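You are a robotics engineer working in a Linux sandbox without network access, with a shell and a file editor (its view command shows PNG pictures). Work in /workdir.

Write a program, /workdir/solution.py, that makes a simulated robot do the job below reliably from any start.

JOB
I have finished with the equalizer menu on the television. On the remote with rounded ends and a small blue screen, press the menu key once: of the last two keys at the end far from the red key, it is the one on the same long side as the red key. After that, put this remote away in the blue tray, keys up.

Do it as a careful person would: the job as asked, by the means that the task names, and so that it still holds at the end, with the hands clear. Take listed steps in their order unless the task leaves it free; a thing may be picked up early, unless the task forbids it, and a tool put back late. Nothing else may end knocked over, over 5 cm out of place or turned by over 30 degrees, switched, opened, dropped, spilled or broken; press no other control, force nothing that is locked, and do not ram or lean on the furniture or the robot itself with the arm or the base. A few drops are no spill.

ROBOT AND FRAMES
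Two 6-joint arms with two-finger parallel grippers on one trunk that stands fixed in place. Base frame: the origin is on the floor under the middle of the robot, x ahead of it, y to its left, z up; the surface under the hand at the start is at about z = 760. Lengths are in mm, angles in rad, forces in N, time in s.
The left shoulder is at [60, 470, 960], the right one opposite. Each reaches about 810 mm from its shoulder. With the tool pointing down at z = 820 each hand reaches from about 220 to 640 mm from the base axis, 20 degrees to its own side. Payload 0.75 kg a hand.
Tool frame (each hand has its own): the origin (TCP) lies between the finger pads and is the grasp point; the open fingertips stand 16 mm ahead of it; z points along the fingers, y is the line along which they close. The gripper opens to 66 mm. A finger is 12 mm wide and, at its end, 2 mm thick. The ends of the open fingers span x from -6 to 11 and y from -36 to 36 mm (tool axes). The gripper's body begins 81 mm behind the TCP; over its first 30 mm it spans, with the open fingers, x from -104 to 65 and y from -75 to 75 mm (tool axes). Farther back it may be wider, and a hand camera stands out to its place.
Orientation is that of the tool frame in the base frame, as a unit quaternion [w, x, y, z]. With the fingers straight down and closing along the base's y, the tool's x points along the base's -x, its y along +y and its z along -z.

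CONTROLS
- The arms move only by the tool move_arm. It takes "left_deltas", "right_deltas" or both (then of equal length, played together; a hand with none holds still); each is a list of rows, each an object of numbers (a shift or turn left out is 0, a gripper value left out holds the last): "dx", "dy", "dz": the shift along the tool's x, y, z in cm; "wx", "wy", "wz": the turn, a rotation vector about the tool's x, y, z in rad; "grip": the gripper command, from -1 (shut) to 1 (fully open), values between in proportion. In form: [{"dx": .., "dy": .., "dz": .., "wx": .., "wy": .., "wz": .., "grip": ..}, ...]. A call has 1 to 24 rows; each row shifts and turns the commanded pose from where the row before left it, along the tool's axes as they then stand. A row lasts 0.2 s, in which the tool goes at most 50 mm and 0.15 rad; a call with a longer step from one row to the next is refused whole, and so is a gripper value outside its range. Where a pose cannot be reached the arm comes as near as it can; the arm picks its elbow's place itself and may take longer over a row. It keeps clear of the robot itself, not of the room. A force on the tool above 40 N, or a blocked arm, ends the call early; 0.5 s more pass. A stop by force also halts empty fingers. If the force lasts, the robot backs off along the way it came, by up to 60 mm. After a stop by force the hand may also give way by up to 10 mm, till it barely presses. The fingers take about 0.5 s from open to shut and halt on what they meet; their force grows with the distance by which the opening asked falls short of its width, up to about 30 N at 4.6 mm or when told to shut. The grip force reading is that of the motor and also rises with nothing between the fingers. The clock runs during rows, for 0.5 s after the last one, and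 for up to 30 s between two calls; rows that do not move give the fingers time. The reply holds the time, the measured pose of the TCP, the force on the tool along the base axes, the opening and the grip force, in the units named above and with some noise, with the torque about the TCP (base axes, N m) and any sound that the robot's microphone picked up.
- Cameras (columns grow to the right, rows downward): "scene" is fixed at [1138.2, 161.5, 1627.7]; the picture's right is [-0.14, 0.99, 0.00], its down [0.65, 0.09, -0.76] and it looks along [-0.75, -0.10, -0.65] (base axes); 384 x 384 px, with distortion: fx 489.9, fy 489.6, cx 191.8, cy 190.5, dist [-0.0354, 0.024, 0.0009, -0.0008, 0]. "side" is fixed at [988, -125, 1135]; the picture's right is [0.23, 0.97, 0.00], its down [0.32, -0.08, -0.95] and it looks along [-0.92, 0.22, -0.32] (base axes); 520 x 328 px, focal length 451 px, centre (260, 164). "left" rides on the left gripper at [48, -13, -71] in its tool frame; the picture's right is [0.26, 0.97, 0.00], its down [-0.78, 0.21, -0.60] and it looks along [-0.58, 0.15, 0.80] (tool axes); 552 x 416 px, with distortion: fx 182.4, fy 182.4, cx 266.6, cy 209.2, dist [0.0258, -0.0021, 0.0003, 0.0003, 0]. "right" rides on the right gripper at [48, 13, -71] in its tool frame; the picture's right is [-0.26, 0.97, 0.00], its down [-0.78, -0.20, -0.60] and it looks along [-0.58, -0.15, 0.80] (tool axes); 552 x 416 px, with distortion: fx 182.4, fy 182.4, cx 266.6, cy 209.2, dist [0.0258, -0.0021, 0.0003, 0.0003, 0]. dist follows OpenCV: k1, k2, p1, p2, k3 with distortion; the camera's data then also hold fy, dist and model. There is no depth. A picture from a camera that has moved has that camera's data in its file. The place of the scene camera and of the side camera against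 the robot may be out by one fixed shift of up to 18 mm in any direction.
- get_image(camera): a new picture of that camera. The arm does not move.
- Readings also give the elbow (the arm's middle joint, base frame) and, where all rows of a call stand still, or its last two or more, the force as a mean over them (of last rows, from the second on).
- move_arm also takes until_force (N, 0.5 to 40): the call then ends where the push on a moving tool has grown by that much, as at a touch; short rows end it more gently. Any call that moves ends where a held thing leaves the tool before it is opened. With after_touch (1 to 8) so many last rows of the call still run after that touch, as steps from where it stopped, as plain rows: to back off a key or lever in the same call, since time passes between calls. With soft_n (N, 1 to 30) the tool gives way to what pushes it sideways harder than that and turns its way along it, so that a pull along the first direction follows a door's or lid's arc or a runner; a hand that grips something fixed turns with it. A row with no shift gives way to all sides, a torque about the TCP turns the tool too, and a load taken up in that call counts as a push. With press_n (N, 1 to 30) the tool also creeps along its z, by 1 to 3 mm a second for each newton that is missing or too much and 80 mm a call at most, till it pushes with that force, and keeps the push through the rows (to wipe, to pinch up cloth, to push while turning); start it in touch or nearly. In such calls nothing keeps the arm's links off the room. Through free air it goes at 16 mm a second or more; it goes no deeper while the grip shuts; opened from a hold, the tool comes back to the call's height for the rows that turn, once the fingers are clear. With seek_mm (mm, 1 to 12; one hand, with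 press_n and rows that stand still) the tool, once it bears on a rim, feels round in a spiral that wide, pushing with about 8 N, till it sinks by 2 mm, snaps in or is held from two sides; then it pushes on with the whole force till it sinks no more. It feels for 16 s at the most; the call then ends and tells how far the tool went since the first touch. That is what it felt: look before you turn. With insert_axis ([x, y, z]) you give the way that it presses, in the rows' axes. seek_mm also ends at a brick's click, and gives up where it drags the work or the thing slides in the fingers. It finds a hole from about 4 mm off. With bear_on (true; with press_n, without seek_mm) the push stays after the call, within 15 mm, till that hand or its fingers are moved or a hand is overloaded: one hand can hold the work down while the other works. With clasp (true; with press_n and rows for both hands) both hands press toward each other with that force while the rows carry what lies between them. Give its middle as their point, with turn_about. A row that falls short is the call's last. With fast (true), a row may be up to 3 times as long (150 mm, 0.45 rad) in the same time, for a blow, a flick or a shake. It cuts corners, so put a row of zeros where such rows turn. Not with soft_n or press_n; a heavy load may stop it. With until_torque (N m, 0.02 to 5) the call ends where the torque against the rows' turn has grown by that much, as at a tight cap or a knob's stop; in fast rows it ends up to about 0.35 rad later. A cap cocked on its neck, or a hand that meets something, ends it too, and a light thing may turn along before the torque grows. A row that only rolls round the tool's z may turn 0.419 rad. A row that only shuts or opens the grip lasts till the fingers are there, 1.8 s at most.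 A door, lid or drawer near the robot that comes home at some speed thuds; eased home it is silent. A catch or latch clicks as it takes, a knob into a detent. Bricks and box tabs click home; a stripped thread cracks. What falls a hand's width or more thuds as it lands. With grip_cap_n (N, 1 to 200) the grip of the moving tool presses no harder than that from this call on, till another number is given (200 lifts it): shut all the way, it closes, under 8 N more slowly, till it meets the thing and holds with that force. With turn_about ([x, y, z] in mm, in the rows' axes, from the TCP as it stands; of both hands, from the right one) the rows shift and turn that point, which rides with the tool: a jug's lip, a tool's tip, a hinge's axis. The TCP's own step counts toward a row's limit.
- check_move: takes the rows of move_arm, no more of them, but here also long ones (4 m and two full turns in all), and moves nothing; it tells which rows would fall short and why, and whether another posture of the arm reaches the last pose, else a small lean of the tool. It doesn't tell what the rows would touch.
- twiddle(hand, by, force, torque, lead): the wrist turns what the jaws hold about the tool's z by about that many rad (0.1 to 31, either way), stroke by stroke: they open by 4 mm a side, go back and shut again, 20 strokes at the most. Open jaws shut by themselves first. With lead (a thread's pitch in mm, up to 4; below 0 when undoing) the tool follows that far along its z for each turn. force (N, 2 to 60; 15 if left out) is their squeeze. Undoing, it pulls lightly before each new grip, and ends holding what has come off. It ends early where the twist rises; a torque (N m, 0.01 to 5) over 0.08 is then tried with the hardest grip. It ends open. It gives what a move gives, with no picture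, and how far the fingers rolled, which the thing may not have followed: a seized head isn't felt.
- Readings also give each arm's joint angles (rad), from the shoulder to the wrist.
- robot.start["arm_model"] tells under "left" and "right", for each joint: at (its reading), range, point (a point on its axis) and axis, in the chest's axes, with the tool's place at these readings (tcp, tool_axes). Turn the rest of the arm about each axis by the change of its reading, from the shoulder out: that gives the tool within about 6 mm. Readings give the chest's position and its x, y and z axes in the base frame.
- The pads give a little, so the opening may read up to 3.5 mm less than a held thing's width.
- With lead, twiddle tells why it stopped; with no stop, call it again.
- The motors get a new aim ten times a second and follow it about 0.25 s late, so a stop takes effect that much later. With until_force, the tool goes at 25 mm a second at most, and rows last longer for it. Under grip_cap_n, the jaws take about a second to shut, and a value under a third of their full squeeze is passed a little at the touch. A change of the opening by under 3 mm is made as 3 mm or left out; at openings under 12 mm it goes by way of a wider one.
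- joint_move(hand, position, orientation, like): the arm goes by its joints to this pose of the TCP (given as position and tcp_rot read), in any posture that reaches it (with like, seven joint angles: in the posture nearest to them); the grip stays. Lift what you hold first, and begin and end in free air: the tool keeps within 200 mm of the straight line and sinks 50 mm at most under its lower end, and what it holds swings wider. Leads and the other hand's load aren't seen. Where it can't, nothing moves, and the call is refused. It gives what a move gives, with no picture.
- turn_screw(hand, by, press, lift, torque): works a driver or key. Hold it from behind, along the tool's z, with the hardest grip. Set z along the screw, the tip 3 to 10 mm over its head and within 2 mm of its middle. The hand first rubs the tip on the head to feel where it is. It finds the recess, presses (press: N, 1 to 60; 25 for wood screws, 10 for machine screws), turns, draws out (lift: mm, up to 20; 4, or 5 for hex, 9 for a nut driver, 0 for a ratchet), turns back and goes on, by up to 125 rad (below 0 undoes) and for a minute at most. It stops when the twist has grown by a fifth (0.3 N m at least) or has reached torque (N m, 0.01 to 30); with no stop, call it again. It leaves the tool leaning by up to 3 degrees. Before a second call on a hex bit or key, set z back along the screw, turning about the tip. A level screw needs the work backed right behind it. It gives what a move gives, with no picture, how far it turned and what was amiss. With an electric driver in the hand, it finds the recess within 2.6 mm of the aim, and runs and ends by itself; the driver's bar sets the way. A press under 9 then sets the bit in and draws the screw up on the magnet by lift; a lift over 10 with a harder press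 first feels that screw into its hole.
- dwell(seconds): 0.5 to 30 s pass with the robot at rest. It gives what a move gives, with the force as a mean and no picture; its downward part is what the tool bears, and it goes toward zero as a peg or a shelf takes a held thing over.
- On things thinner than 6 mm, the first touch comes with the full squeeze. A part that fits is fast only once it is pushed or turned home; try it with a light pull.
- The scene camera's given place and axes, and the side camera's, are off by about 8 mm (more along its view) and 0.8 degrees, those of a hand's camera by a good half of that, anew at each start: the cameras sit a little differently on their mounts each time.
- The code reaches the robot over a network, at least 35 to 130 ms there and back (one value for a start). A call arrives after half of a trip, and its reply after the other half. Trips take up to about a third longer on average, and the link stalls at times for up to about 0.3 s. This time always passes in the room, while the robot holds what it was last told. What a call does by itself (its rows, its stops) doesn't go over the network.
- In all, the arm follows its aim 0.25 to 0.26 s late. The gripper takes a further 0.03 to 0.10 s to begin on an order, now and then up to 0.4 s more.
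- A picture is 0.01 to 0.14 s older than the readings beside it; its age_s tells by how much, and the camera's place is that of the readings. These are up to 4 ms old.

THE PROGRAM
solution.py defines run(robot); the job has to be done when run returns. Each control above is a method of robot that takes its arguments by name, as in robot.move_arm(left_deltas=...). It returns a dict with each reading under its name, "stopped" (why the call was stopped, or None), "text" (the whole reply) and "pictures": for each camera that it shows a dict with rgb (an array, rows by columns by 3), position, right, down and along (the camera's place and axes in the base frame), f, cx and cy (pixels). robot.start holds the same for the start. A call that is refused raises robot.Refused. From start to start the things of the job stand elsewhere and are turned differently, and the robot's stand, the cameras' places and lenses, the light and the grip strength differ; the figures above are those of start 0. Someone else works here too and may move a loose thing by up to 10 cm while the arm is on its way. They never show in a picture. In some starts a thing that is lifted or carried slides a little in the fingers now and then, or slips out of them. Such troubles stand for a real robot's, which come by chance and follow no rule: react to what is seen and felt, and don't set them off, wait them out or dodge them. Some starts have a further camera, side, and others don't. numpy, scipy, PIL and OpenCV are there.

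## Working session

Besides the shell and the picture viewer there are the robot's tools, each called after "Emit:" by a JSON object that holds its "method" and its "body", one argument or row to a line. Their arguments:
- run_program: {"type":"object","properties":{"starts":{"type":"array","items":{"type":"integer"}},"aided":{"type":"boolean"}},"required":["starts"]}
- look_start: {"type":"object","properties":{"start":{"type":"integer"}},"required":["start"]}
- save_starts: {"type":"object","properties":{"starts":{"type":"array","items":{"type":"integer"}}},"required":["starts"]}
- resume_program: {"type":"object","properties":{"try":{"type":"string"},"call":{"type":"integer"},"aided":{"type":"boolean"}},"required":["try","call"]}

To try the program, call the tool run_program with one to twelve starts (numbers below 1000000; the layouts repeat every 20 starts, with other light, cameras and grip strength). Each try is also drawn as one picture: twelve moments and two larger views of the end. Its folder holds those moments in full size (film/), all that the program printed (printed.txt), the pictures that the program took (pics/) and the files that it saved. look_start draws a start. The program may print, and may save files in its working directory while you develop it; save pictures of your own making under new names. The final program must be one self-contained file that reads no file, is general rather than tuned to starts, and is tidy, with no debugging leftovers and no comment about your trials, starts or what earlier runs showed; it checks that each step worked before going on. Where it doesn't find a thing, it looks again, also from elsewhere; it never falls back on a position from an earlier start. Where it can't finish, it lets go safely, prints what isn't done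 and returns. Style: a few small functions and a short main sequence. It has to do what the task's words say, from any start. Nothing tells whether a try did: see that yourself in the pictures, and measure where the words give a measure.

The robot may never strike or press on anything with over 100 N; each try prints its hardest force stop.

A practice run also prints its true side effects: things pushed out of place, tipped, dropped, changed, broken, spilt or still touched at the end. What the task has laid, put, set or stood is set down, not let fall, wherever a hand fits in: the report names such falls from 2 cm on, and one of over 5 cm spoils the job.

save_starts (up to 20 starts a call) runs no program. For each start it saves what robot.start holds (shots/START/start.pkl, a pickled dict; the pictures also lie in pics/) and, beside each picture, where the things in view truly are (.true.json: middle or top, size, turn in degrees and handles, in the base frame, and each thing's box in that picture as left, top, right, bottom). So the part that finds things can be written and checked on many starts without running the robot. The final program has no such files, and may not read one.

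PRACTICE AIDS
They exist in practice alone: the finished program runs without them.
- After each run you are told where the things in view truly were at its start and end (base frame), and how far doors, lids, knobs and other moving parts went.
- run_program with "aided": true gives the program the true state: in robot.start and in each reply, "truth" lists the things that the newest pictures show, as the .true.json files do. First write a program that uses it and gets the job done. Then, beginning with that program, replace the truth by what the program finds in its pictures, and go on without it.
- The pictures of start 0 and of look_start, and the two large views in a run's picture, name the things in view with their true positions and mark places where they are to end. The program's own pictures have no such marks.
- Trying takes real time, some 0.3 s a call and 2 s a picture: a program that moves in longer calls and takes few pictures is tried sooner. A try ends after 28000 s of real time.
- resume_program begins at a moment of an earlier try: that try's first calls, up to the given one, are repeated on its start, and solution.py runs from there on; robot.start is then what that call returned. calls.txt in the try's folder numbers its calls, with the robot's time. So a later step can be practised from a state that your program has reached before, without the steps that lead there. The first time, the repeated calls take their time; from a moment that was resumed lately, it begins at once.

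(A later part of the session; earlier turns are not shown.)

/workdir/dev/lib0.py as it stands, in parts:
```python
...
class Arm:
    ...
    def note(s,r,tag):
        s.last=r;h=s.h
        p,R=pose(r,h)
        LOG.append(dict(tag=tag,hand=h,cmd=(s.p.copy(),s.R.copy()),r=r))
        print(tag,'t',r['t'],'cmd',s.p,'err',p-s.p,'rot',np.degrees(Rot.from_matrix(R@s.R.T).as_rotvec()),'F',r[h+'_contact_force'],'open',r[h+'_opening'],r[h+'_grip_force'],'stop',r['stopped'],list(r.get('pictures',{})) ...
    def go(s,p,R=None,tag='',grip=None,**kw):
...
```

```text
truly, at the start (base frame, mm): universal remote menu key middle [333.0, -198.0, 779.0], slid to -0.0 (shut 0.0, open 1.0); universal remote middle [349.0, -135.0, 769.0], turned -3.0 degrees; blue parts tray top [380.0, 180.0, 764.0], turned 0.0 degrees; universal remote power key middle [339.0, -63.0, 779.0], slid to -0.0 (shut 0.0, open 1.0); universal remote source key middle [365.0, -64.0, 779.0], slid to -0.0 (shut 0.0, open 1.0); parts tray middle [380.0, 180.0, 785.0], turned 0.0 degrees; universal remote aspect key middle [333.0, -146.0, 779.0], slid to -0.0 (shut 0.0, open 1.0); universal remote up key middle [348.0, -147.0, 779.0], slid to -0.0 (shut 0.0, open 1.0); universal remote av key middle [363.0, -148.0, 779.0], slid to -0.0 (shut 0.0, open 1.0); universal remote mute key middle [359.0, -200.0, 779.0], slid to -0.0 (shut 0.0, open 1.0); universal remote down key middle [347.0, -179.0, 779.0], slid to -0.0 (shut 0.0, open 1.0); universal remote louder key middle [362.0, -180.0, 779.0], slid to -0.0 (shut 0.0, open 1.0); universal remote quieter key middle [332.0, -178.0, 779.0], slid to -0.0 (shut 0.0, open 1.0); universal remote left key middle [333.0, -162.0, 779.0], slid to -0.0 (shut 0.0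, open 1.0); universal remote right key middle [363.0, -164.0, 779.0], slid to -0.0 (shut 0.0, open 1.0); television plug middle [629.0, 76.0, 857.0], turned -78.0 degrees
truly, at the end (base frame, mm): universal remote menu key middle [333.0, -198.0, 779.0], slid to -0.0 (shut 0.0, open 1.0); universal remote middle [349.0, -135.0, 769.0], turned -3.0 degrees; blue parts tray top [380.0, 180.0, 764.0], turned 0.0 degrees; universal remote up key middle [348.0, -147.0, 779.0], slid to -0.0 (shut 0.0, open 1.0); universal remote aspect key middle [333.0, -146.0, 779.0], slid to -0.0 (shut 0.0, open 1.0); universal remote av key middle [363.0, -148.0, 779.0], slid to -0.0 (shut 0.0, open 1.0); universal remote left key middle [333.0, -162.0, 779.0], slid to -0.0 (shut 0.0, open 1.0); universal remote right key middle [363.0, -164.0, 779.0], slid to -0.0 (shut 0.0, open 1.0); universal remote down key middle [347.0, -179.0, 779.0], slid to -0.0 (shut 0.0, open 1.0); universal remote quieter key middle [332.0, -178.0, 779.0], slid to -0.0 (shut 0.0, open 1.0); universal remote louder key middle [362.0, -180.0, 779.0], slid to -0.0 (shut 0.0, open 1.0); universal remote mute key middle [359.0, -200.0, 779.0], slid to -0.0 (shut 0.0, open 1.0); universal remote power key middle [339.0, -63.0, 779.0], slid to -0.0 (shut 0.0, open 1.0); universal remote source key middle [365.0, -64.0, 779.0], slid to -0.0 (shut 0.0, open 1.0); light pen plug middle [486.0, -249.0, 767.0], turned 0.0 degrees; parts tray middle [380.0, 180.0, 785.0], turned 0.0 degrees
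truly, parts that move: universal remote menu key slides from 0 (shut) to 1 (open) mm: -0 at the start, -0 to -0 on the way, -0 at the end; universal remote power key slides from 0 (shut) to 1 (open) mm: -0 at the start, -0 to -0 on the way, -0 at the end; universal remote source key slides from 0 (shut) to 1 (open) mm: -0 at the start, -0 to -0 on the way, -0 at the end; universal remote aspect key slides from 0 (shut) to 1 (open) mm: -0 at the start, -0 to -0 on the way, -0 at the end; universal remote up key slides from 0 (shut) to 1 (open) mm: -0 at the start, -0 to -0 on the way, -0 at the end; universal remote av key slides from 0 (shut) to 1 (open) mm: -0 at the start, -0 to -0 on the way, -0 at the end; universal remote mute key slides from 0 (shut) to 1 (open) mm: -0 at the start, -0 to -0 on the way, -0 at the end; universal remote down key slides from 0 (shut) to 1 (open) mm: -0 at the start, -0 to -0 on the way, -0 at the end
park t 2.4 cmd [ 330.  330. 1000.] err [ 1.7 -1.7 -3.1] rot [-0.3  0.8 -0.1] F [13.4, -7.5, 4.9] open 66.0 0.0 stop None []
shut t 3.6 cmd [ 330.  330. 1000.] err [ 1.  -0.1 -3.2] rot [-0.3  0.9  0. ] F [9.3, -4.5, 1.4] open 0.0 25.3 stop None []
above t 5.5 cmd [ 333. -198.  920.] err [ 2.3 -1.1  7.1] rot [ 0.7 -0.6 -0.1] F [3.3, 2.2, 6.6] open 66.0 0.1 stop None []
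half t 6.6 cmd [ 333. -198.  920.] err [ 2.2 -1.2  5.2] rot [ 0.6 -0.5 -0.1] F [1.0, -1.1, 4.1] open 33.0 0.1 stop None []
narrow t 7.7 cmd [ 333. -198.  920.] err [ 1.7 -1.5  4.1] rot [ 0.4 -0.5 -0.1] F [3.9, 3.2, 6.0] open 9.9 0.1 stop None []
shut t 8.7 cmd [ 333. -198.  920.] err [ 1.5 -1.6  3.8] rot [ 0.4 -0.5 -0.1] F [2.0, 0.2, 5.3] open 0.0 26.0 stop None []
k t 9.8 cmd [ 333. -198.  870.] err [1.7 0.5 7. ] rot [ 0.7 -0.6 -0.1] F [3.5, 1.4, 6.8] open 0.0 25.4 stop None []
k t 10.7 cmd [ 333. -198.  840.] err [1.6 0.6 5.4] rot [ 0.7 -0.6 -0.1] F [2.6, 3.1, 6.6] open 0.0 26.6 stop None []
k t 11.6 cmd [ 333. -198.  820.] err [2.  1.  4.4] rot [ 0.7 -0.6 -0.1] F [1.7, 4.0, 6.0] open 0.0 25.7 stop None []
up t 13.1 cmd [ 349. -135.  900.] err [ 2.  -0.9  4.2] rot [ 0.3 -0.1 -0.1] F [-10.7, -13.7, -2.0] open 66.0 0.0 stop None []
g t 16.5 cmd [ 349. -135.  900.] err [2.  0.2 3.1] rot [ 0.2 -0.2 -0.4] F [0.5, 0.3, 2.5] open 66.0 0.1 stop None []
g t 17.7 cmd [ 349. -135.  850.] err [4.3 2.2 7.3] rot [ 0.2 -0.4 -0.1] F [2.7, 4.0, 5.9] open 66.0 0.0 stop None []
g t 18.6 cmd [ 349. -135.  820.] err [3.4 2.2 8.4] rot [ 0.4 -0.4 -0.1] F [3.3, 3.0, 5.9] open 66.0 0.0 stop None []
up t 19.9 cmd [ 349. -135.  900.] err [ -2.5  -3.4 -14.9] rot [-1.4  1.2 -0.2] F [-1.2, -3.2, -9.0] open 66.0 0.1 stop None []

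start 6: the program ran to its end; ended at 24 s after 27 calls; force stops 0; side effects: none; picture: runs/003_start6/film.png
truly, at the start (base frame, mm): universal remote menu key middle [323.0, 26.0, 779.0], slid to -0.0 (shut 0.0, open 1.0); universal remote middle [291.0, 83.0, 769.0], turned 40.0 degrees; blue parts tray top [380.0, 380.0, 764.0], turned 0.0 degrees; universal remote quieter key middle [308.0, 40.0, 779.0], slid to -0.0 (shut 0.0, open 1.0); universal remote left key middle [298.0, 52.0, 779.0], slid to -0.0 (shut 0.0, open 1.0); universal remote aspect key middle [287.0, 64.0, 779.0], slid to -0.0 (shut 0.0, open 1.0); universal remote down key middle [320.0, 49.0, 779.0], slid to -0.0 (shut 0.0, open 1.0); universal remote up key middle [299.0, 74.0, 779.0], slid to -0.0 (shut 0.0, open 1.0); universal remote louder key middle [331.0, 59.0, 779.0], slid to -0.0 (shut 0.0, open 1.0); universal remote right key middle [321.0, 71.0, 779.0], slid to -0.0 (shut 0.0, open 1.0); universal remote mute key middle [342.0, 43.0, 779.0], slid to -0.0 (shut 0.0, open 1.0); universal remote av key middle [310.0, 84.0, 779.0], slid to -0.0 (shut 0.0, open 1.0); universal remote power key middle [234.0, 129.0, 779.0], slid to -0.0 (shut 0.0, open 1.0); universal remote source key middle [254.0, 146.0, 779.0], slid to -0.0 (shut 0.0, open 1.0); parts tray middle [380.0, 380.0, 785.0], turned 0.0 degrees; light pen plug middle [486.0, -49.0, 767.0], turned 0.0 degrees
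truly, at the end (base frame, mm): universal remote menu key middle [323.0, 26.0, 779.0], slid to -0.0 (shut 0.0, open 1.0); universal remote middle [291.0, 83.0, 769.0], turned 40.0 degrees; blue parts tray top [380.0, 380.0, 764.0], turned 0.0 degrees; universal remote up key middle [299.0, 74.0, 779.0], slid to -0.0 (shut 0.0, open 1.0); universal remote aspect key middle [287.0, 64.0, 779.0], slid to -0.0 (shut 0.0, open 1.0); universal remote av key middle [310.0, 84.0, 779.0], slid to -0.0 (shut 0.0, open 1.0); universal remote left key middle [298.0, 52.0, 779.0], slid to -0.0 (shut 0.0, open 1.0); universal remote right key middle [321.0, 71.0, 779.0], slid to -0.0 (shut 0.0, open 1.0); universal remote down key middle [320.0, 49.0, 779.0], slid to -0.0 (shut 0.0, open 1.0); universal remote quieter key middle [308.0, 40.0, 779.0], slid to -0.0 (shut 0.0, open 1.0); universal remote louder key middle [331.0, 59.0, 779.0], slid to -0.0 (shut 0.0, open 1.0); universal remote power key middle [234.0, 129.0, 779.0], slid to -0.0 (shut 0.0, open 1.0); universal remote source key middle [254.0, 146.0, 779.0], slid to -0.0 (shut 0.0, open 1.0); universal remote mute key middle [342.0, 43.0, 779.0], slid to -0.0 (shut 0.0, open 1.0); light pen plug middle [486.0, -49.0, 767.0], turned 0.0 degrees; light pen cord middle [499.0, -307.0, 763.0]
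truly, parts that move: universal remote menu key slides from 0 (shut) to 1 (open) mm: -0 at the start, -0 to -0 on the way, -0 at the end; universal remote quieter key slides from 0 (shut) to 1 (open) mm: -0 at the start, -0 to -0 on the way, -0 at the end; universal remote left key slides from 0 (shut) to 1 (open) mm: -0 at the start, -0 to -0 on the way, -0 at the end; universal remote aspect key slides from 0 (shut) to 1 (open) mm: -0 at the start, -0 to -0 on the way, -0 at the end; universal remote down key slides from 0 (shut) to 1 (open) mm: -0 at the start, -0 to -0 on the way, -0 at the end; universal remote up key slides from 0 (shut) to 1 (open) mm: -0 at the start, -0 to -0 on the way, -0 at the end; universal remote louder key slides from 0 (shut) to 1 (open) mm: -0 at the start, -0 to -0 on the way, -0 at the end; universal remote right key slides from 0 (shut) to 1 (open) mm: -0 at the start, -0 to -0 on the way, -0 at the end
park t 3.2 cmd [ 330. -330. 1000.] err [ 2.1  2.2 -3.2] rot [0.6 0.6 0.1] F [12.8, 7.1, 0.8] open 66.0 0.1 stop None []
shut t 4.6 cmd [ 330. -330. 1000.] err [ 2.1  0.2 -2.6] rot [0.8 0.7 0.1] F [12.9, 5.4, -0.1] open 0.0 25.1 stop None []
above t 8.2 cmd [323.  26. 920.] err [ 2.3  2.9 -0.9] rot [ 0.4 -0.2 -0.3] F [-10.1, 16.9, -3.1] open 66.0 0.1 stop None []
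half t 9.4 cmd [323.  26. 920.] err [ 2.8  1.6 -0.8] rot [ 0.5 -0.3  0.2] F [-0.9, 2.8, 2.0] open 32.9 0.0 stop None []
narrow t 11.0 cmd [323.  26. 920.] err [ 2.8  1.6 -1. ] rot [ 0.6 -0.4  0.2] F [-2.5, 4.3, 2.3] open 9.9 0.0 stop None []
shut t 12.4 cmd [323.  26. 920.] err [ 2.9  1.6 -1.1] rot [ 0.6 -0.4  0.2] F [-2.8, 3.6, 0.7] open 0.0 26.4 stop None []
k t 13.6 cmd [323.  26. 870.] err [3.1 0.5 3.3] rot [ 0.4 -0.5  0.2] F [1.6, -2.5, 4.7] open 0.0 25.8 stop None []
k t 14.6 cmd [323.  26. 840.] err [ 3.2 -0.1  3.5] rot [ 0.3 -0.5  0.1] F [2.0, -2.7, 5.6] open 0.0 26.4 stop None []
k t 15.6 cmd [323.  26. 820.] err [3.7 0.2 3.8] rot [ 0.3 -0.5  0.1] F [0.7, -2.3, 4.6] open 0.0 25.7 stop None []
up t 17.2 cmd [291.  83. 900.] err [  2.   -0.8 -14.1] rot [1.4 0.3 0.2] F [8.2, -12.8, -3.5] open 66.0 0.1 stop None []
g t 20.8 cmd [291.  83. 900.] err [  0.4   1.7 -13.2] rot [1.7 0.4 0.3] F [1.7, -3.2, -5.6] open 66.0 0.1 stop None []
g t 22.0 cmd [291.  83. 850.] err [ 2.1 -0.8  4. ] rot [ 0.2 -0.4  0.2] F [0.6, -2.3, 5.2] open 66.0 0.2 stop None []
g t 23.0 cmd [291.  83. 820.] err [ 2.5 -1.4  2.9] rot [ 0.2 -0.4  0.2] F [1.6, -2.4, 5.7] open 66.0 0.0 stop None []
up t 24.4 cmd [291.  83. 900.] err [ -0.1   3.6 -18.3] rot [2.1 0.7 0.3] F [-0.6, -0.5, -7.3] open 66.0 0.1 stop None []

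start 13: the program ran to its end; ended at 19 s after 27 calls; force stops 0; side effects: none; picture: runs/003_start13/film.png
truly, at the start (base frame, mm): universal remote menu key middle [440.0, -159.0, 779.0], slid to -0.0 (shut 0.0, open 1.0); universal remote middle [404.0, -104.0, 769.0], turned 45.0 degrees; blue parts tray top [430.0, 130.0, 764.0], turned 0.0 degrees; parts tray middle [430.0, 130.0, 785.0], turned 0.0 degrees; universal remote aspect key middle [402.0, -123.0, 779.0], slid to -0.0 (shut 0.0, open 1.0); universal remote power key middle [344.0, -62.0, 779.0], slid to -0.0 (shut 0.0, open 1.0); universal remote left key middle [413.0, -135.0, 779.0], slid to -0.0 (shut 0.0, open 1.0); universal remote up key middle [412.0, -113.0, 779.0], slid to -0.0 (shut 0.0, open 1.0); universal remote quieter key middle [424.0, -146.0, 779.0], slid to -0.0 (shut 0.0, open 1.0); universal remote source key middle [362.0, -44.0, 779.0], slid to -0.0 (shut 0.0, open 1.0); universal remote av key middle [423.0, -102.0, 779.0], slid to -0.0 (shut 0.0, open 1.0); universal remote down key middle [435.0, -135.0, 779.0], slid to -0.0 (shut 0.0, open 1.0); universal remote right key middle [434.0, -113.0, 779.0], slid to -0.0 (shut 0.0, open 1.0); universal remote louder key middle [446.0, -125.0, 779.0], slid to -0.0 (shut 0.0, open 1.0); universal remote mute key middle [458.0, -140.0, 779.0], slid to -0.0 (shut 0.0, open 1.0); power adapter middle [648.0, 153.0, 811.0], turned -78.0 degrees
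truly, at the end (base frame, mm): universal remote menu key middle [440.0, -159.0, 779.0], slid to -0.0 (shut 0.0, open 1.0); universal remote middle [404.0, -104.0, 769.0], turned 45.0 degrees; blue parts tray top [430.0, 130.0, 764.0], turned 0.0 degrees; universal remote up key middle [412.0, -113.0, 779.0], slid to -0.0 (shut 0.0, open 1.0); universal remote aspect key middle [402.0, -123.0, 779.0], slid to -0.0 (shut 0.0, open 1.0); universal remote av key middle [423.0, -102.0, 779.0], slid to -0.0 (shut 0.0, open 1.0); universal remote left key middle [413.0, -135.0, 779.0], slid to -0.0 (shut 0.0, open 1.0); universal remote right key middle [434.0, -113.0, 779.0], slid to -0.0 (shut 0.0, open 1.0); universal remote down key middle [435.0, -135.0, 779.0], slid to -0.0 (shut 0.0, open 1.0); universal remote quieter key middle [424.0, -146.0, 779.0], slid to -0.0 (shut 0.0, open 1.0); universal remote louder key middle [446.0, -125.0, 779.0], slid to -0.0 (shut 0.0, open 1.0); universal remote mute key middle [458.0, -140.0, 779.0], slid to -0.0 (shut 0.0, open 1.0); universal remote power key middle [344.0, -62.0, 779.0], slid to -0.0 (shut 0.0, open 1.0); universal remote source key middle [362.0, -44.0, 779.0], slid to -0.0 (shut 0.0, open 1.0); parts tray middle [430.0, 130.0, 785.0], turned 0.0 degrees; light pen plug middle [536.0, -299.0, 767.0], turned 0.0 degrees
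truly, parts that move: universal remote menu key slides from 0 (shut) to 1 (open) mm: -0 at the start, -0 to -0 on the way, -0 at the end; universal remote aspect key slides from 0 (shut) to 1 (open) mm: -0 at the start, -0 to -0 on the way, -0 at the end; universal remote power key slides from 0 (shut) to 1 (open) mm: -0 at the start, -0 to -0 on the way, -0 at the end; universal remote left key slides from 0 (shut) to 1 (open) mm: -0 at the start, -0 to -0 on the way, -0 at the end; universal remote up key slides from 0 (shut) to 1 (open) mm: -0 at the start, -0 to -0 on the way, -0 at the end; universal remote quieter key slides from 0 (shut) to 1 (open) mm: -0 at the start, -0 to -0 on the way, -0 at the end; universal remote source key slides from 0 (shut) to 1 (open) mm: -0 at the start, -0 to -0 on the way, -0 at the end; universal remote av key slides from 0 (shut) to 1 (open) mm: -0 at the start, -0 to -0 on the way, -0 at the end
park t 2.0 cmd [ 330.  330. 1000.] err [ 0.5 -1.1 -2.1] rot [-0.1  0.7  0. ] F [13.1, -7.6, 3.3] open 66.1 0.1 stop None []
shut t 3.2 cmd [ 330.  330. 1000.] err [ 0.3 -0.2 -2.8] rot [-0.1  0.7  0.1] F [8.0, -5.5, -0.7] open 0.0 16.0 stop None []
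above t 5.3 cmd [ 440. -159.  920.] err [-2.4 -0.2  3. ] rot [ 0.1  0.  -0.5] F [-14.3, -11.0, -1.8] open 66.1 0.0 stop None []
half t 6.3 cmd [ 440. -159.  920.] err [-0.6  0.3  2.9] rot [ 0.3 -0.   0. ] F [-15.2, -11.7, -1.6] open 33.1 0.1 stop None []
narrow t 7.3 cmd [ 440. -159.  920.] err [-0.1  0.   2.9] rot [ 0.3 -0.   0. ] F [-8.3, -6.1, 0.1] open 9.9 0.1 stop None []
shut t 8.2 cmd [ 440. -159.  920.] err [-0.1  0.3  3. ] rot [0.4 0.  0. ] F [-9.2, -6.8, 0.8] open 0.0 16.3 stop None []
k t 9.2 cmd [ 440. -159.  870.] err [1.5 2.1 7.4] rot [ 0.8 -0.5  0. ] F [2.6, 1.7, 5.6] open 0.0 16.7 stop None []
k t 10.1 cmd [ 440. -159.  840.] err [2.4 2.7 9. ] rot [ 0.8 -0.5  0. ] F [2.3, 2.7, 5.2] open 0.0 17.2 stop None []
k t 10.9 cmd [ 440. -159.  820.] err [2.6 2.8 8.9] rot [ 0.8 -0.4  0. ] F [2.7, 2.9, 5.5] open 0.0 16.8 stop None []
up t 12.3 cmd [ 404. -104.  900.] err [ -0.6  -2.4 -19.2] rot [-1.5  1.3  0. ] F [0.4, 0.2, -8.6] open 66.1 0.1 stop None []
g t 15.8 cmd [ 404. -104.  900.] err [ -0.5  -1.4 -13.8] rot [-1.3  1.1 -0.4] F [1.6, 1.9, -7.1] open 66.1 0.1 stop None []
g t 16.8 cmd [ 404. -104.  850.] err [3.  2.6 7.9] rot [ 0.4 -0.4 -0.1] F [1.3, 1.7, 5.3] open 66.1 0.1 stop None []
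g t 17.6 cmd [ 404. -104.  820.] err [3.7 3.1 7.9] rot [ 0.4 -0.4 -0.1] F [3.0, 3.8, 4.9] open 66.1 0.1 stop None []
up t 18.9 cmd [ 404. -104.  900.] err [ -0.6  -2.2 -19. ] rot [-1.6  1.4 -0.2] F [-0.6, 0.3, -8.6] open 66.1 0.1 stop None []

start 17: the program ran to its end; ended at 24 s after 27 calls; force stops 0; side effects: none; picture: runs/003_start17/film.png
truly, at the start (base frame, mm): universal remote menu key middle [381.0, -6.0, 779.0], slid to -0.0 (shut 0.0, open 1.0); universal remote middle [390.0, 59.0, 769.0], turned 4.0 degrees; blue parts tray top [380.0, 480.0, 764.0], turned 0.0 degrees; universal remote left key middle [377.0, 30.0, 779.0], slid to -0.0 (shut 0.0, open 1.0); universal remote aspect key middle [376.0, 46.0, 779.0], slid to -0.0 (shut 0.0, open 1.0); universal remote quieter key middle [378.0, 14.0, 779.0], slid to -0.0 (shut 0.0, open 1.0); universal remote up key middle [391.0, 47.0, 779.0], slid to -0.0 (shut 0.0, open 1.0); universal remote down key middle [393.0, 15.0, 779.0], slid to -0.0 (shut 0.0, open 1.0); universal remote right key middle [407.0, 32.0, 779.0], slid to -0.0 (shut 0.0, open 1.0); universal remote av key middle [406.0, 48.0, 779.0], slid to -0.0 (shut 0.0, open 1.0); universal remote louder key middle [408.0, 16.0, 779.0], slid to -0.0 (shut 0.0, open 1.0); universal remote mute key middle [407.0, -4.0, 779.0], slid to -0.0 (shut 0.0, open 1.0); universal remote power key middle [372.0, 130.0, 779.0], slid to -0.0 (shut 0.0, open 1.0); universal remote source key middle [398.0, 132.0, 779.0], slid to -0.0 (shut 0.0, open 1.0); light pen plug middle [486.0, 51.0, 767.0], turned 0.0 degrees; parts tray middle [380.0, 480.0, 785.0], turned 0.0 degrees
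truly, at the end (base frame, mm): universal remote menu key middle [381.0, -6.0, 779.0], slid to -0.0 (shut 0.0, open 1.0); universal remote middle [390.0, 59.0, 769.0], turned 4.0 degrees; blue parts tray top [380.0, 480.0, 764.0], turned 0.0 degrees; universal remote up key middle [391.0, 47.0, 779.0], slid to -0.0 (shut 0.0, open 1.0); universal remote av key middle [406.0, 48.0, 779.0], slid to -0.0 (shut 0.0, open 1.0); universal remote aspect key middle [376.0, 46.0, 779.0], slid to -0.0 (shut 0.0, open 1.0); universal remote right key middle [407.0, 32.0, 779.0], slid to -0.0 (shut 0.0, open 1.0); universal remote left key middle [377.0, 30.0, 779.0], slid to -0.0 (shut 0.0, open 1.0); universal remote down key middle [393.0, 15.0, 779.0], slid to -0.0 (shut 0.0, open 1.0); universal remote louder key middle [408.0, 16.0, 779.0], slid to -0.0 (shut 0.0, open 1.0); universal remote quieter key middle [378.0, 14.0, 779.0], slid to -0.0 (shut 0.0, open 1.0); universal remote source key middle [398.0, 132.0, 779.0], slid to -0.0 (shut 0.0, open 1.0); universal remote power key middle [372.0, 130.0, 779.0], slid to -0.0 (shut 0.0, open 1.0); universal remote mute key middle [407.0, -4.0, 779.0], slid to -0.0 (shut 0.0, open 1.0); light pen plug middle [486.0, 51.0, 767.0], turned 0.0 degrees; light pen middle [526.0, -45.0, 767.0], turned -90.0 degrees
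truly, parts that move: universal remote menu key slides from 0 (shut) to 1 (open) mm: -0 at the start, -0 to -0 on the way, -0 at the end; universal remote left key slides from 0 (shut) to 1 (open) mm: -0 at the start, -0 to -0 on the way, -0 at the end; universal remote aspect key slides from 0 (shut) to 1 (open) mm: -0 at the start, -0 to -0 on the way, -0 at the end; universal remote quieter key slides from 0 (shut) to 1 (open) mm: -0 at the start, -0 to -0 on the way, -0 at the end; universal remote up key slides from 0 (shut) to 1 (open) mm: -0 at the start, -0 to -0 on the way, -0 at the end; universal remote down key slides from 0 (shut) to 1 (open) mm: -0 at the start, -0 to -0 on the way, -0 at the end; universal remote right key slides from 0 (shut) to 1 (open) mm: -0 at the start, -0 to -0 on the way, -0 at the end; universal remote av key slides from 0 (shut) to 1 (open) mm: -0 at the start, -0 to -0 on the way, -0 at the end
park t 3.2 cmd [ 330. -330. 1000.] err [ 1.   2.1 -3.9] rot [0.8 0.3 0.1] F [13.4, 6.9, 2.1] open 66.0 0.1 stop None []
shut t 4.6 cmd [ 330. -330. 1000.] err [ 0.5  0.3 -4.2] rot [ 0.7  0.5 -0. ] F [11.4, 6.6, 1.5] open 0.0 26.0 stop None []
above t 8.6 cmd [381.  -6. 920.] err [ 2.  -0.3 -0.8] rot [ 0.4 -0.2  0.2] F [-18.3, 27.9, -6.4] open 66.0 0.0 stop None []
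half t 9.8 cmd [381.  -6. 920.] err [ 1.9 -1.  -0.9] rot [ 0.6 -0.3  0.1] F [-18.7, 28.2, -5.8] open 33.0 0.0 stop None []
narrow t 11.0 cmd [381.  -6. 920.] err [ 2.1 -1.  -1.2] rot [ 0.7 -0.3  0.1] F [-18.4, 28.2, -5.9] open 10.0 0.0 stop None []
shut t 12.0 cmd [381.  -6. 920.] err [ 1.9 -0.9 -0.8] rot [ 0.8 -0.3  0.1] F [-17.5, 25.5, -5.0] open 0.0 25.6 stop None []
k t 13.2 cmd [381.  -6. 870.] err [ -1.    2.9 -23.3] rot [ 2.4  0.8 -0.1] F [22.1, -30.9, -3.1] open 0.0 25.5 stop None []
k t 14.3 cmd [381.  -6. 840.] err [ -0.2   1.4 -10.6] rot [ 1.4  0.2 -0.1] F [12.9, -20.3, 0.6] open 0.0 25.4 stop None []
k t 15.3 cmd [381.  -6. 820.] err [ 0.8  0.  -0.3] rot [ 0.6 -0.4 -0.2] F [6.9, -10.5, 3.2] open 0.0 25.9 stop None []
up t 16.9 cmd [390.  59. 900.] err [  1.5  -0.9 -18. ] rot [1.5 0.5 0.2] F [15.1, -20.4, -2.3] open 66.0 0.0 stop None []
g t 20.5 cmd [390.  59. 900.] err [ -0.1   1.7 -17.7] rot [1.8 0.9 0.1] F [9.2, -10.6, -4.3] open 66.0 0.1 stop None []
g t 21.7 cmd [390.  59. 850.] err [ 2.6 -1.5  4.4] rot [-0.1 -0.6 -0.1] F [2.4, -3.9, 5.0] open 66.0 0.1 stop None []
g t 22.7 cmd [390.  59. 820.] err [ 3.6 -2.2  4. ] rot [-0.1 -0.6 -0.1] F [3.9, -5.3, 5.3] open 66.0 0.0 stop None []
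up t 24.1 cmd [390.  59. 900.] err [ -0.9   4.1 -24.3] rot [ 2.2  1.2 -0. ] F [-1.2, 2.0, -9.3] open 66.0 0.2 stop None []

start 18: the program ran to its end; ended at 19 s after 27 calls; force stops 0; side effects: none; picture: runs/003_start18/film.png
truly, at the start (base frame, mm): universal remote menu key middle [421.0, -180.0, 779.0], slid to -0.0 (shut 0.0, open 1.0); universal remote middle [395.0, -120.0, 769.0], turned 35.0 degrees; blue parts tray top [480.0, 180.0, 764.0], turned 0.0 degrees; universal remote mute key middle [442.0, -165.0, 779.0], slid to -0.0 (shut 0.0, open 1.0); universal remote quieter key middle [408.0, -165.0, 779.0], slid to -0.0 (shut 0.0, open 1.0); universal remote down key middle [420.0, -156.0, 779.0], slid to -0.0 (shut 0.0, open 1.0); universal remote louder key middle [433.0, -147.0, 779.0], slid to -0.0 (shut 0.0, open 1.0); universal remote left key middle [399.0, -152.0, 779.0], slid to -0.0 (shut 0.0, open 1.0); light pen plug middle [586.0, -249.0, 767.0], turned 0.0 degrees; universal remote right key middle [423.0, -134.0, 779.0], slid to -0.0 (shut 0.0, open 1.0); universal remote aspect key middle [390.0, -139.0, 779.0], slid to -0.0 (shut 0.0, open 1.0); universal remote up key middle [402.0, -130.0, 779.0], slid to -0.0 (shut 0.0, open 1.0); universal remote av key middle [414.0, -121.0, 779.0], slid to -0.0 (shut 0.0, open 1.0); light pen middle [626.0, -345.0, 767.0], turned -90.0 degrees; universal remote power key middle [343.0, -69.0, 779.0], slid to -0.0 (shut 0.0, open 1.0); universal remote source key middle [364.0, -54.0, 779.0], slid to -0.0 (shut 0.0, open 1.0)
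truly, at the end (base frame, mm): universal remote menu key middle [421.0, -180.0, 779.0], slid to -0.0 (shut 0.0, open 1.0); universal remote middle [395.0, -120.0, 769.0], turned 35.0 degrees; blue parts tray top [480.0, 180.0, 764.0], turned 0.0 degrees; universal remote up key middle [402.0, -130.0, 779.0], slid to -0.0 (shut 0.0, open 1.0); universal remote aspect key middle [390.0, -139.0, 779.0], slid to -0.0 (shut 0.0, open 1.0); universal remote av key middle [414.0, -121.0, 779.0], slid to -0.0 (shut 0.0, open 1.0); universal remote left key middle [399.0, -152.0, 779.0], slid to -0.0 (shut 0.0, open 1.0); universal remote right key middle [423.0, -134.0, 779.0], slid to -0.0 (shut 0.0, open 1.0); universal remote down key middle [420.0, -156.0, 779.0], slid to -0.0 (shut 0.0, open 1.0); universal remote quieter key middle [408.0, -165.0, 779.0], slid to -0.0 (shut 0.0, open 1.0); universal remote louder key middle [433.0, -147.0, 779.0], slid to -0.0 (shut 0.0, open 1.0); universal remote mute key middle [442.0, -165.0, 779.0], slid to -0.0 (shut 0.0, open 1.0); universal remote power key middle [343.0, -69.0, 779.0], slid to -0.0 (shut 0.0, open 1.0); universal remote source key middle [364.0, -54.0, 779.0], slid to -0.0 (shut 0.0, open 1.0); light pen plug middle [586.0, -249.0, 767.0], turned 0.0 degrees; parts tray middle [480.0, 180.0, 785.0], turned 0.0 degrees
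truly, parts that move: universal remote menu key slides from 0 (shut) to 1 (open) mm: -0 at the start, -0 to -0 on the way, -0 at the end; universal remote mute key slides from 0 (shut) to 1 (open) mm: -0 at the start, -0 to -0 on the way, -0 at the end; universal remote quieter key slides from 0 (shut) to 1 (open) mm: -0 at the start, -0 to -0 on the way, -0 at the end; universal remote down key slides from 0 (shut) to 1 (open) mm: -0 at the start, -0 to -0 on the way, -0 at the end; universal remote louder key slides from 0 (shut) to 1 (open) mm: -0 at the start, -0 to -0 on the way, -0 at the end; universal remote left key slides from 0 (shut) to 1 (open) mm: -0 at the start, -0 to -0 on the way, -0 at the end; universal remote right key slides from 0 (shut) to 1 (open) mm: -0 at the start, -0 to -0 on the way, -0 at the end; universal remote aspect key slides from 0 (shut) to 1 (open) mm: -0 at the start, -0 to -0 on the way, -0 at the end
park t 2.2 cmd [ 330.  330. 1000.] err [ 2.1 -1.2 -4.2] rot [ 0.1  0.8 -0.1] F [12.3, -6.5, 4.1] open 66.1 0.0 stop None []
shut t 3.4 cmd [ 330.  330. 1000.] err [ 3.1  0.  -5. ] rot [-0.2  0.8  0. ] F [13.7, -6.3, 4.3] open 0.0 26.3 stop None []
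above t 5.2 cmd [ 421. -180.  920.] err [ 1.4 -0.2 10. ] rot [ 0.6 -0.7 -0.6] F [2.6, 2.0, 6.2] open 66.1 0.0 stop None []
half t 6.2 cmd [ 421. -180.  920.] err [1.4 0.7 8.5] rot [ 0.6 -0.8 -0.3] F [4.1, 1.6, 6.2] open 32.9 0.1 stop None []
narrow t 7.2 cmd [ 421. -180.  920.] err [ 0.8 -0.1  6.9] rot [ 0.3 -0.6 -0.1] F [-1.0, -2.0, 4.3] open 10.1 0.0 stop None []
shut t 8.2 cmd [ 421. -180.  920.] err [ 0.8 -0.2  6.8] rot [ 0.2 -0.7 -0.2] F [-5.6, -5.0, 0.1] open 0.0 26.1 stop None []
k t 9.2 cmd [ 421. -180.  870.] err [2.7 1.7 8.5] rot [ 0.4 -0.7 -0.1] F [2.5, 1.3, 6.4] open 0.0 26.1 stop None []
k t 9.9 cmd [ 421. -180.  840.] err [2.3 1.4 7.3] rot [ 0.4 -0.7 -0.1] F [3.4, 2.8, 6.2] open 0.0 26.0 stop None []
k t 10.8 cmd [ 421. -180.  820.] err [2.5 1.8 9. ] rot [ 0.4 -0.7 -0.1] F [2.8, 2.0, 5.9] open 0.0 25.8 stop None []
up t 12.2 cmd [ 395. -120.  900.] err [ -1.   -5.8 -16.3] rot [-1.8  1.2  0.2] F [-1.5, -1.1, -8.4] open 65.9 0.2 stop None []
g t 15.5 cmd [ 395. -120.  900.] err [ -0.1  -2.4 -12.6] rot [-1.4  0.7 -0.4] F [7.5, 9.0, -4.1] open 65.9 0.0 stop None []
g t 16.5 cmd [ 395. -120.  850.] err [ 2.2  0.8 11.1] rot [ 0.2 -0.8 -0.3] F [3.3, 2.8, 6.1] open 65.9 0.1 stop None []
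g t 17.3 cmd [ 395. -120.  820.] err [ 3.1  2.2 10.4] rot [ 0.3 -0.7 -0.3] F [3.0, 3.4, 6.1] open 65.9 0.0 stop None []
up t 18.5 cmd [ 395. -120.  900.] err [ -1.6  -3.7 -18.1] rot [-1.8  1.2 -0.3] F [-0.9, -2.0, -8.9] open 65.9 0.1 stop None []

start 19: the program ran to its end; ended at 19 s after 27 calls; force stops 0; side effects: none; picture: runs/003_start19/film.png
truly, at the start (base frame, mm): universal remote menu key middle [353.0, -177.0, 779.0], slid to -0.0 (shut 0.0, open 1.0); universal remote middle [340.0, -113.0, 769.0], turned 23.0 degrees; blue parts tray top [380.0, 130.0, 764.0], turned 0.0 degrees; universal remote mute key middle [377.0, -167.0, 779.0], slid to -0.0 (shut 0.0, open 1.0); universal remote quieter key middle [344.0, -159.0, 779.0], slid to -0.0 (shut 0.0, open 1.0); universal remote down key middle [357.0, -154.0, 779.0], slid to -0.0 (shut 0.0, open 1.0); universal remote louder key middle [371.0, -148.0, 779.0], slid to -0.0 (shut 0.0, open 1.0); universal remote left key middle [337.0, -145.0, 779.0], slid to -0.0 (shut 0.0, open 1.0); universal remote right key middle [365.0, -133.0, 779.0], slid to -0.0 (shut 0.0, open 1.0); universal remote aspect key middle [331.0, -130.0, 779.0], slid to -0.0 (shut 0.0, open 1.0); universal remote up key middle [345.0, -124.0, 779.0], slid to -0.0 (shut 0.0, open 1.0); universal remote av key middle [358.0, -118.0, 779.0], slid to -0.0 (shut 0.0, open 1.0); light pen plug middle [486.0, -299.0, 767.0], turned 0.0 degrees; universal remote power key middle [300.0, -52.0, 779.0], slid to -0.0 (shut 0.0, open 1.0); universal remote source key middle [324.0, -42.0, 779.0], slid to -0.0 (shut 0.0, open 1.0); parts tray middle [380.0, 130.0, 785.0], turned 0.0 degrees
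truly, at the end (base frame, mm): universal remote menu key middle [353.0, -177.0, 779.0], slid to -0.0 (shut 0.0, open 1.0); universal remote middle [340.0, -113.0, 769.0], turned 23.0 degrees; blue parts tray top [380.0, 130.0, 764.0], turned 0.0 degrees; universal remote up key middle [345.0, -124.0, 779.0], slid to -0.0 (shut 0.0, open 1.0); universal remote aspect key middle [331.0, -130.0, 779.0], slid to -0.0 (shut 0.0, open 1.0); universal remote av key middle [358.0, -118.0, 779.0], slid to -0.0 (shut 0.0, open 1.0); universal remote left key middle [337.0, -145.0, 779.0], slid to -0.0 (shut 0.0, open 1.0); universal remote right key middle [365.0, -133.0, 779.0], slid to -0.0 (shut 0.0, open 1.0); universal remote down key middle [357.0, -154.0, 779.0], slid to -0.0 (shut 0.0, open 1.0); universal remote quieter key middle [344.0, -159.0, 779.0], slid to -0.0 (shut 0.0, open 1.0); universal remote louder key middle [371.0, -148.0, 779.0], slid to -0.0 (shut 0.0, open 1.0); universal remote mute key middle [377.0, -167.0, 779.0], slid to -0.0 (shut 0.0, open 1.0); universal remote power key middle [300.0, -52.0, 779.0], slid to -0.0 (shut 0.0, open 1.0); universal remote source key middle [324.0, -42.0, 779.0], slid to -0.0 (shut 0.0, open 1.0); light pen plug middle [486.0, -299.0, 767.0], turned 0.0 degrees; parts tray middle [380.0, 130.0, 785.0], turned 0.0 degrees
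truly, parts that move: universal remote menu key slides from 0 (shut) to 1 (open) mm: -0 at the start, -0 to -0 on the way, -0 at the end; universal remote mute key slides from 0 (shut) to 1 (open) mm: -0 at the start, -0 to -0 on the way, -0 at the end; universal remote quieter key slides from 0 (shut) to 1 (open) mm: -0 at the start, -0 to -0 on the way, -0 at the end; universal remote down key slides from 0 (shut) to 1 (open) mm: -0 at the start, -0 to -0 on the way, -0 at the end; universal remote louder key slides from 0 (shut) to 1 (open) mm: -0 at the start, -0 to -0 on the way, -0 at the end; universal remote left key slides from 0 (shut) to 1 (open) mm: -0 at the start, -0 to -0 on the way, -0 at the end; universal remote right key slides from 0 (shut) to 1 (open) mm: -0 at the start, -0 to -0 on the way, -0 at the end; universal remote aspect key slides from 0 (shut) to 1 (open) mm: -0 at the start, -0 to -0 on the way, -0 at the end
park t 2.6 cmd [ 330.  330. 1000.] err [ 0.2 -0.8 -2.9] rot [-0.1  0.9  0. ] F [14.0, -7.9, 4.3] open 66.1 0.1 stop None []
shut t 3.8 cmd [ 330.  330. 1000.] err [ 0.4  0.4 -3.2] rot [-0.1  0.9  0. ] F [10.1, -6.1, 0.2] open 0.0 24.3 stop None []
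above t 5.2 cmd [ 353. -177.  920.] err [ 2.6 -2.7  8.6] rot [ 0.6 -0.6 -0.5] F [1.6, 0.8, 5.2] open 66.1 0.0 stop None []
half t 6.3 cmd [ 353. -177.  920.] err [ 2.4 -2.3  6.5] rot [ 0.6 -0.6 -0. ] F [1.9, 0.7, 5.2] open 33.1 0.0 stop None []
narrow t 7.3 cmd [ 353. -177.  920.] err [ 2.3 -2.3  6.3] rot [ 0.6 -0.6 -0.2] F [0.6, -0.1, 6.0] open 9.9 0.0 stop None []
shut t 8.3 cmd [ 353. -177.  920.] err [ 2.3 -2.3  6. ] rot [ 0.6 -0.6 -0.2] F [0.9, 0.0, 4.8] open 0.0 23.8 stop None []
k t 9.4 cmd [ 353. -177.  870.] err [4.  1.  8.3] rot [ 0.7 -0.8 -0.3] F [2.8, 0.2, 5.3] open 0.0 24.7 stop None []
k t 10.2 cmd [ 353. -177.  840.] err [4.6 2.  8.2] rot [ 0.7 -0.8 -0.2] F [1.9, 0.4, 4.6] open 0.0 24.0 stop None []
k t 11.1 cmd [ 353. -177.  820.] err [5.5 2.7 8.7] rot [ 0.7 -0.8 -0.2] F [2.0, 1.0, 5.1] open 0.0 24.4 stop None []
up t 12.5 cmd [ 340. -113.  900.] err [ 1.5 -4.8 -6.5] rot [-0.7  0.4 -0. ] F [-2.7, -5.3, -4.5] open 66.1 0.1 stop None []
g t 16.0 cmd [ 340. -113.  900.] err [ 1.  -0.9 -4. ] rot [-0.4  0.2 -0.4] F [1.4, 1.1, 0.1] open 66.1 0.1 stop None []
g t 17.0 cmd [ 340. -113.  850.] err [2.3 2.  7. ] rot [ 0.4 -0.6 -0.2] F [1.4, 2.3, 5.8] open 66.1 0.1 stop None []
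g t 17.8 cmd [ 340. -113.  820.] err [3.4 3.3 6. ] rot [ 0.4 -0.6 -0.2] F [2.5, 1.3, 5.1] open 66.1 0.1 stop None []
up t 19.1 cmd [ 340. -113.  900.] err [ -2.3  -3.  -14.9] rot [-1.5  1.   0.1] F [0.9, 0.0, -8.4] open 66.1 0.1 stop None []
```

```bash
cd /workdir && cat > dev/sheet.py <<'E'
import sys,pickle,cv2,numpy as np
# sheet.py out cols run:tag ...
out,cols=sys.argv[1],int(sys.argv[2]);ims=[]
for a in sys.argv[3:]:
    run,tags=a.split(':')
    L=pickle.load(open(f'runs/{run}/log.pkl','rb'))
    for e in L[1:]:
        if e['r'].get('pictures') and (tags=='*' or e['tag'] in tags.split(',')):
            im=cv2.resize(list(e['r']['pictures'].values())[0]['rgb'][:,:,::-1].copy(),(552,416))
            cv2.putText(im,run+' '+e['tag'],(5,410),0,0.6,(0,255,255),1);ims.append(im)
while len(ims)%cols: ims.append(np.zeros_like(ims[0]))
cv2.imwrite(out,np.vstack([np.hstack(ims[i:i+cols]) for i in range(0,len(ims),cols)]))
E
python3 dev/sheet.py dev/z.png 3 003_start0:open920,half920,narrow920,shut920,shut870,shut820,grasp900,grasp850,grasp820
```

```text
(no output)
```

View /workdir/dev/z.png

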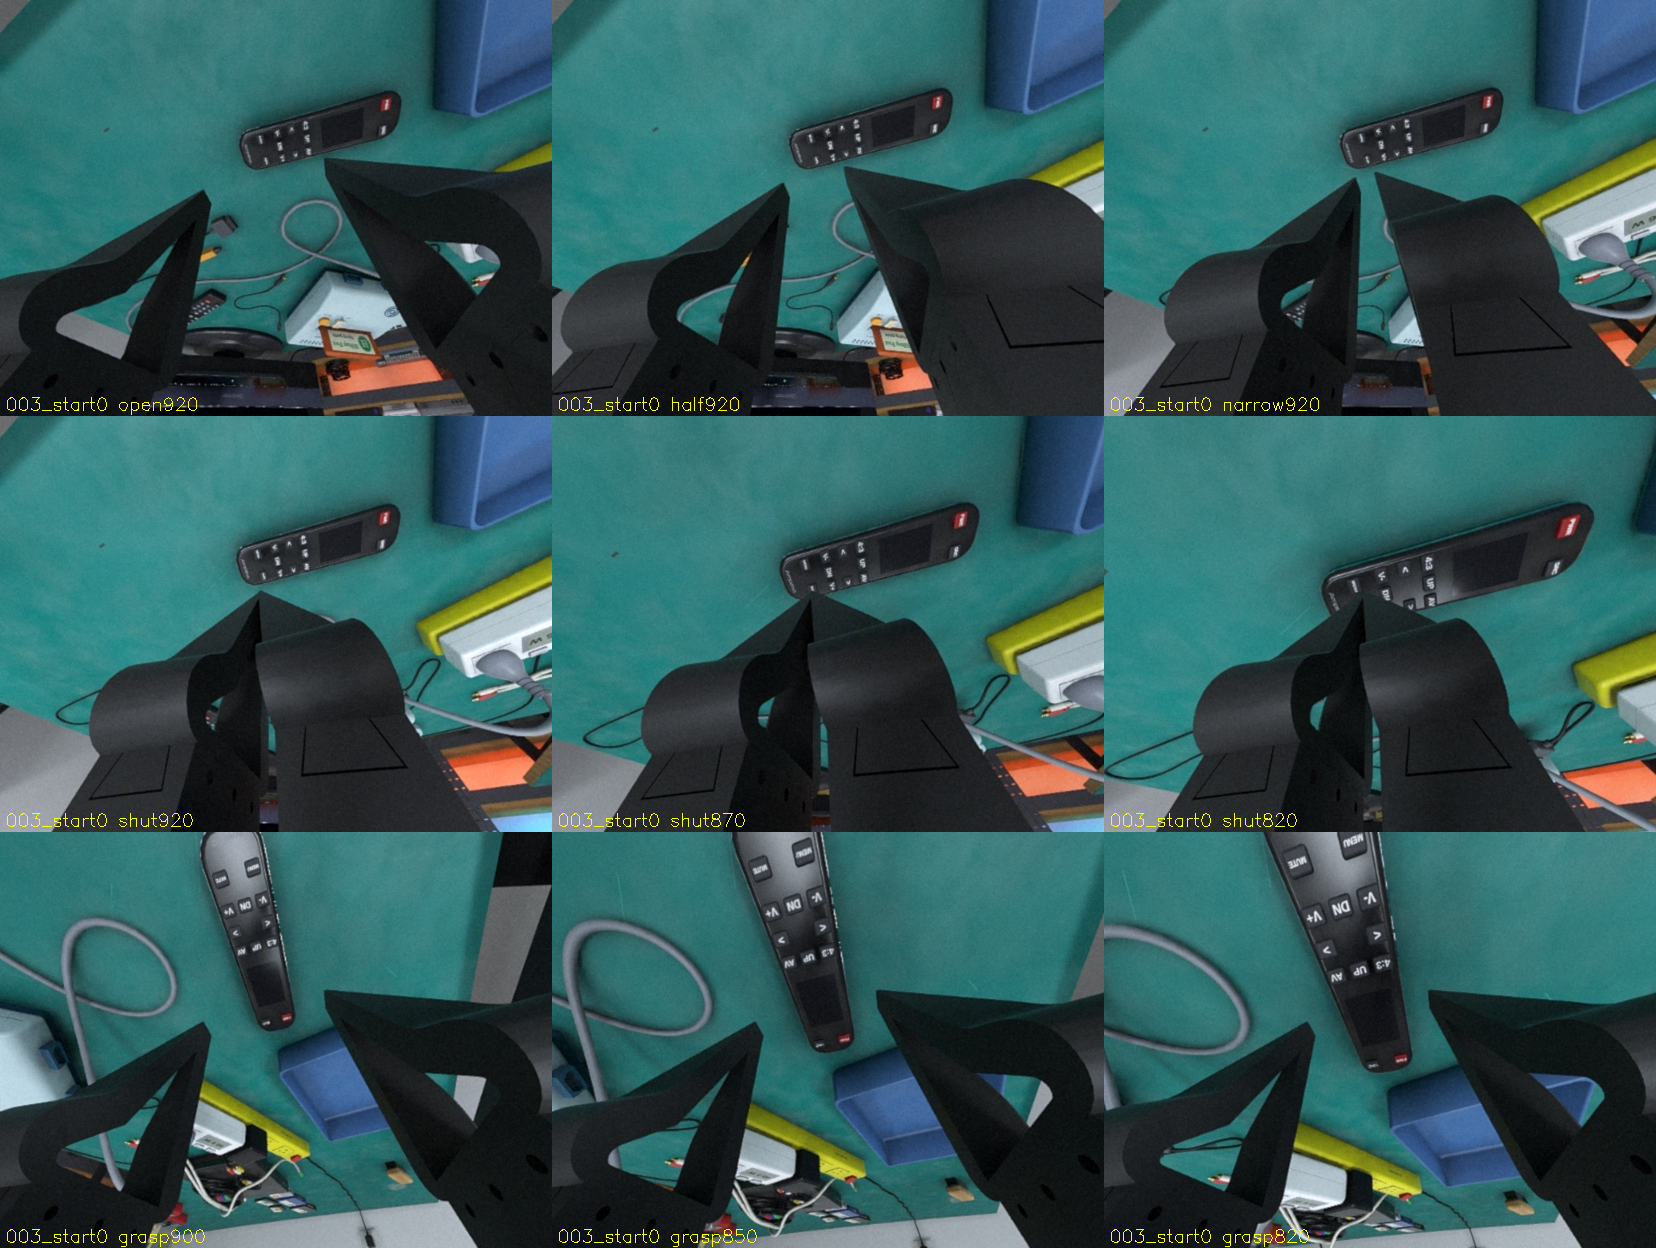

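```bash
cd /workdir && cat > dev/common.py <<'E'
import pickle,cv2,numpy as np,json,glob
from scipy.spatial.transform import Rotation as Rot
np.set_printoptions(precision=2,suppress=True,linewidth=200)
def load(run): return pickle.load(open(f'/workdir/runs/{run}/log.pkl','rb'))
def pic(L,tag):
    for e in L:
        if e['tag']==tag and e['r'].get('pictures'): return list(e['r']['pictures'].values())[0]
def pose(r,h):
    q=r[h+'_tcp_rot']
    return np.array(r[h+'_position'],float), Rot.from_quat([q[1],q[2],q[3],q[0]]).as_matrix()
def truth(r,name):
    for t in (r['truth']['things'] if isinstance(r['truth'],dict) else r['truth']):
        if t['name']==name: return t
def shot(i):
    th={}
    for f in glob.glob(f'/workdir/shots/{i}/pics/*.true.json'):
        for t in json.load(open(f))['things']: th[t['name']]=t
    return pickle.load(open(f'/workdir/shots/{i}/start.pkl','rb')),th
def KD(p): return np.array([[p['f'],0,p['cx']],[0,p.get('fy',p['f']),p['cy']],[0,0,1]]),np.array(p.get('dist',np.zeros(5)),float)
def tile(ims,cols):
    ims=list(ims)
    while len(ims)%cols: ims.append(np.zeros_like(ims[0]))
    return np.vstack([np.hstack(ims[i:i+cols]) for i in range(0,len(ims),cols)])
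E
cat > dev/t1.py <<'E'
from common import *
ims=[]
for run in ['003_start0','003_start18']:
    L=load(run)
    for tag in ['open920','half920','narrow920','shut920']:
        im=pic(L,tag)['rgb'][140:230,185:365,::-1]
        im=(255*(im/255.)**0.6).astype(np.uint8)
        ims.append(cv2.resize(im,None,fx=5,fy=4,interpolation=cv2.INTER_CUBIC))
cv2.imwrite('z.png',tile([ims[i] for i in (0,4,1,5,2,6,3,7)],2))
E
cd dev && python3 t1.py
```

```text
(no output)
```

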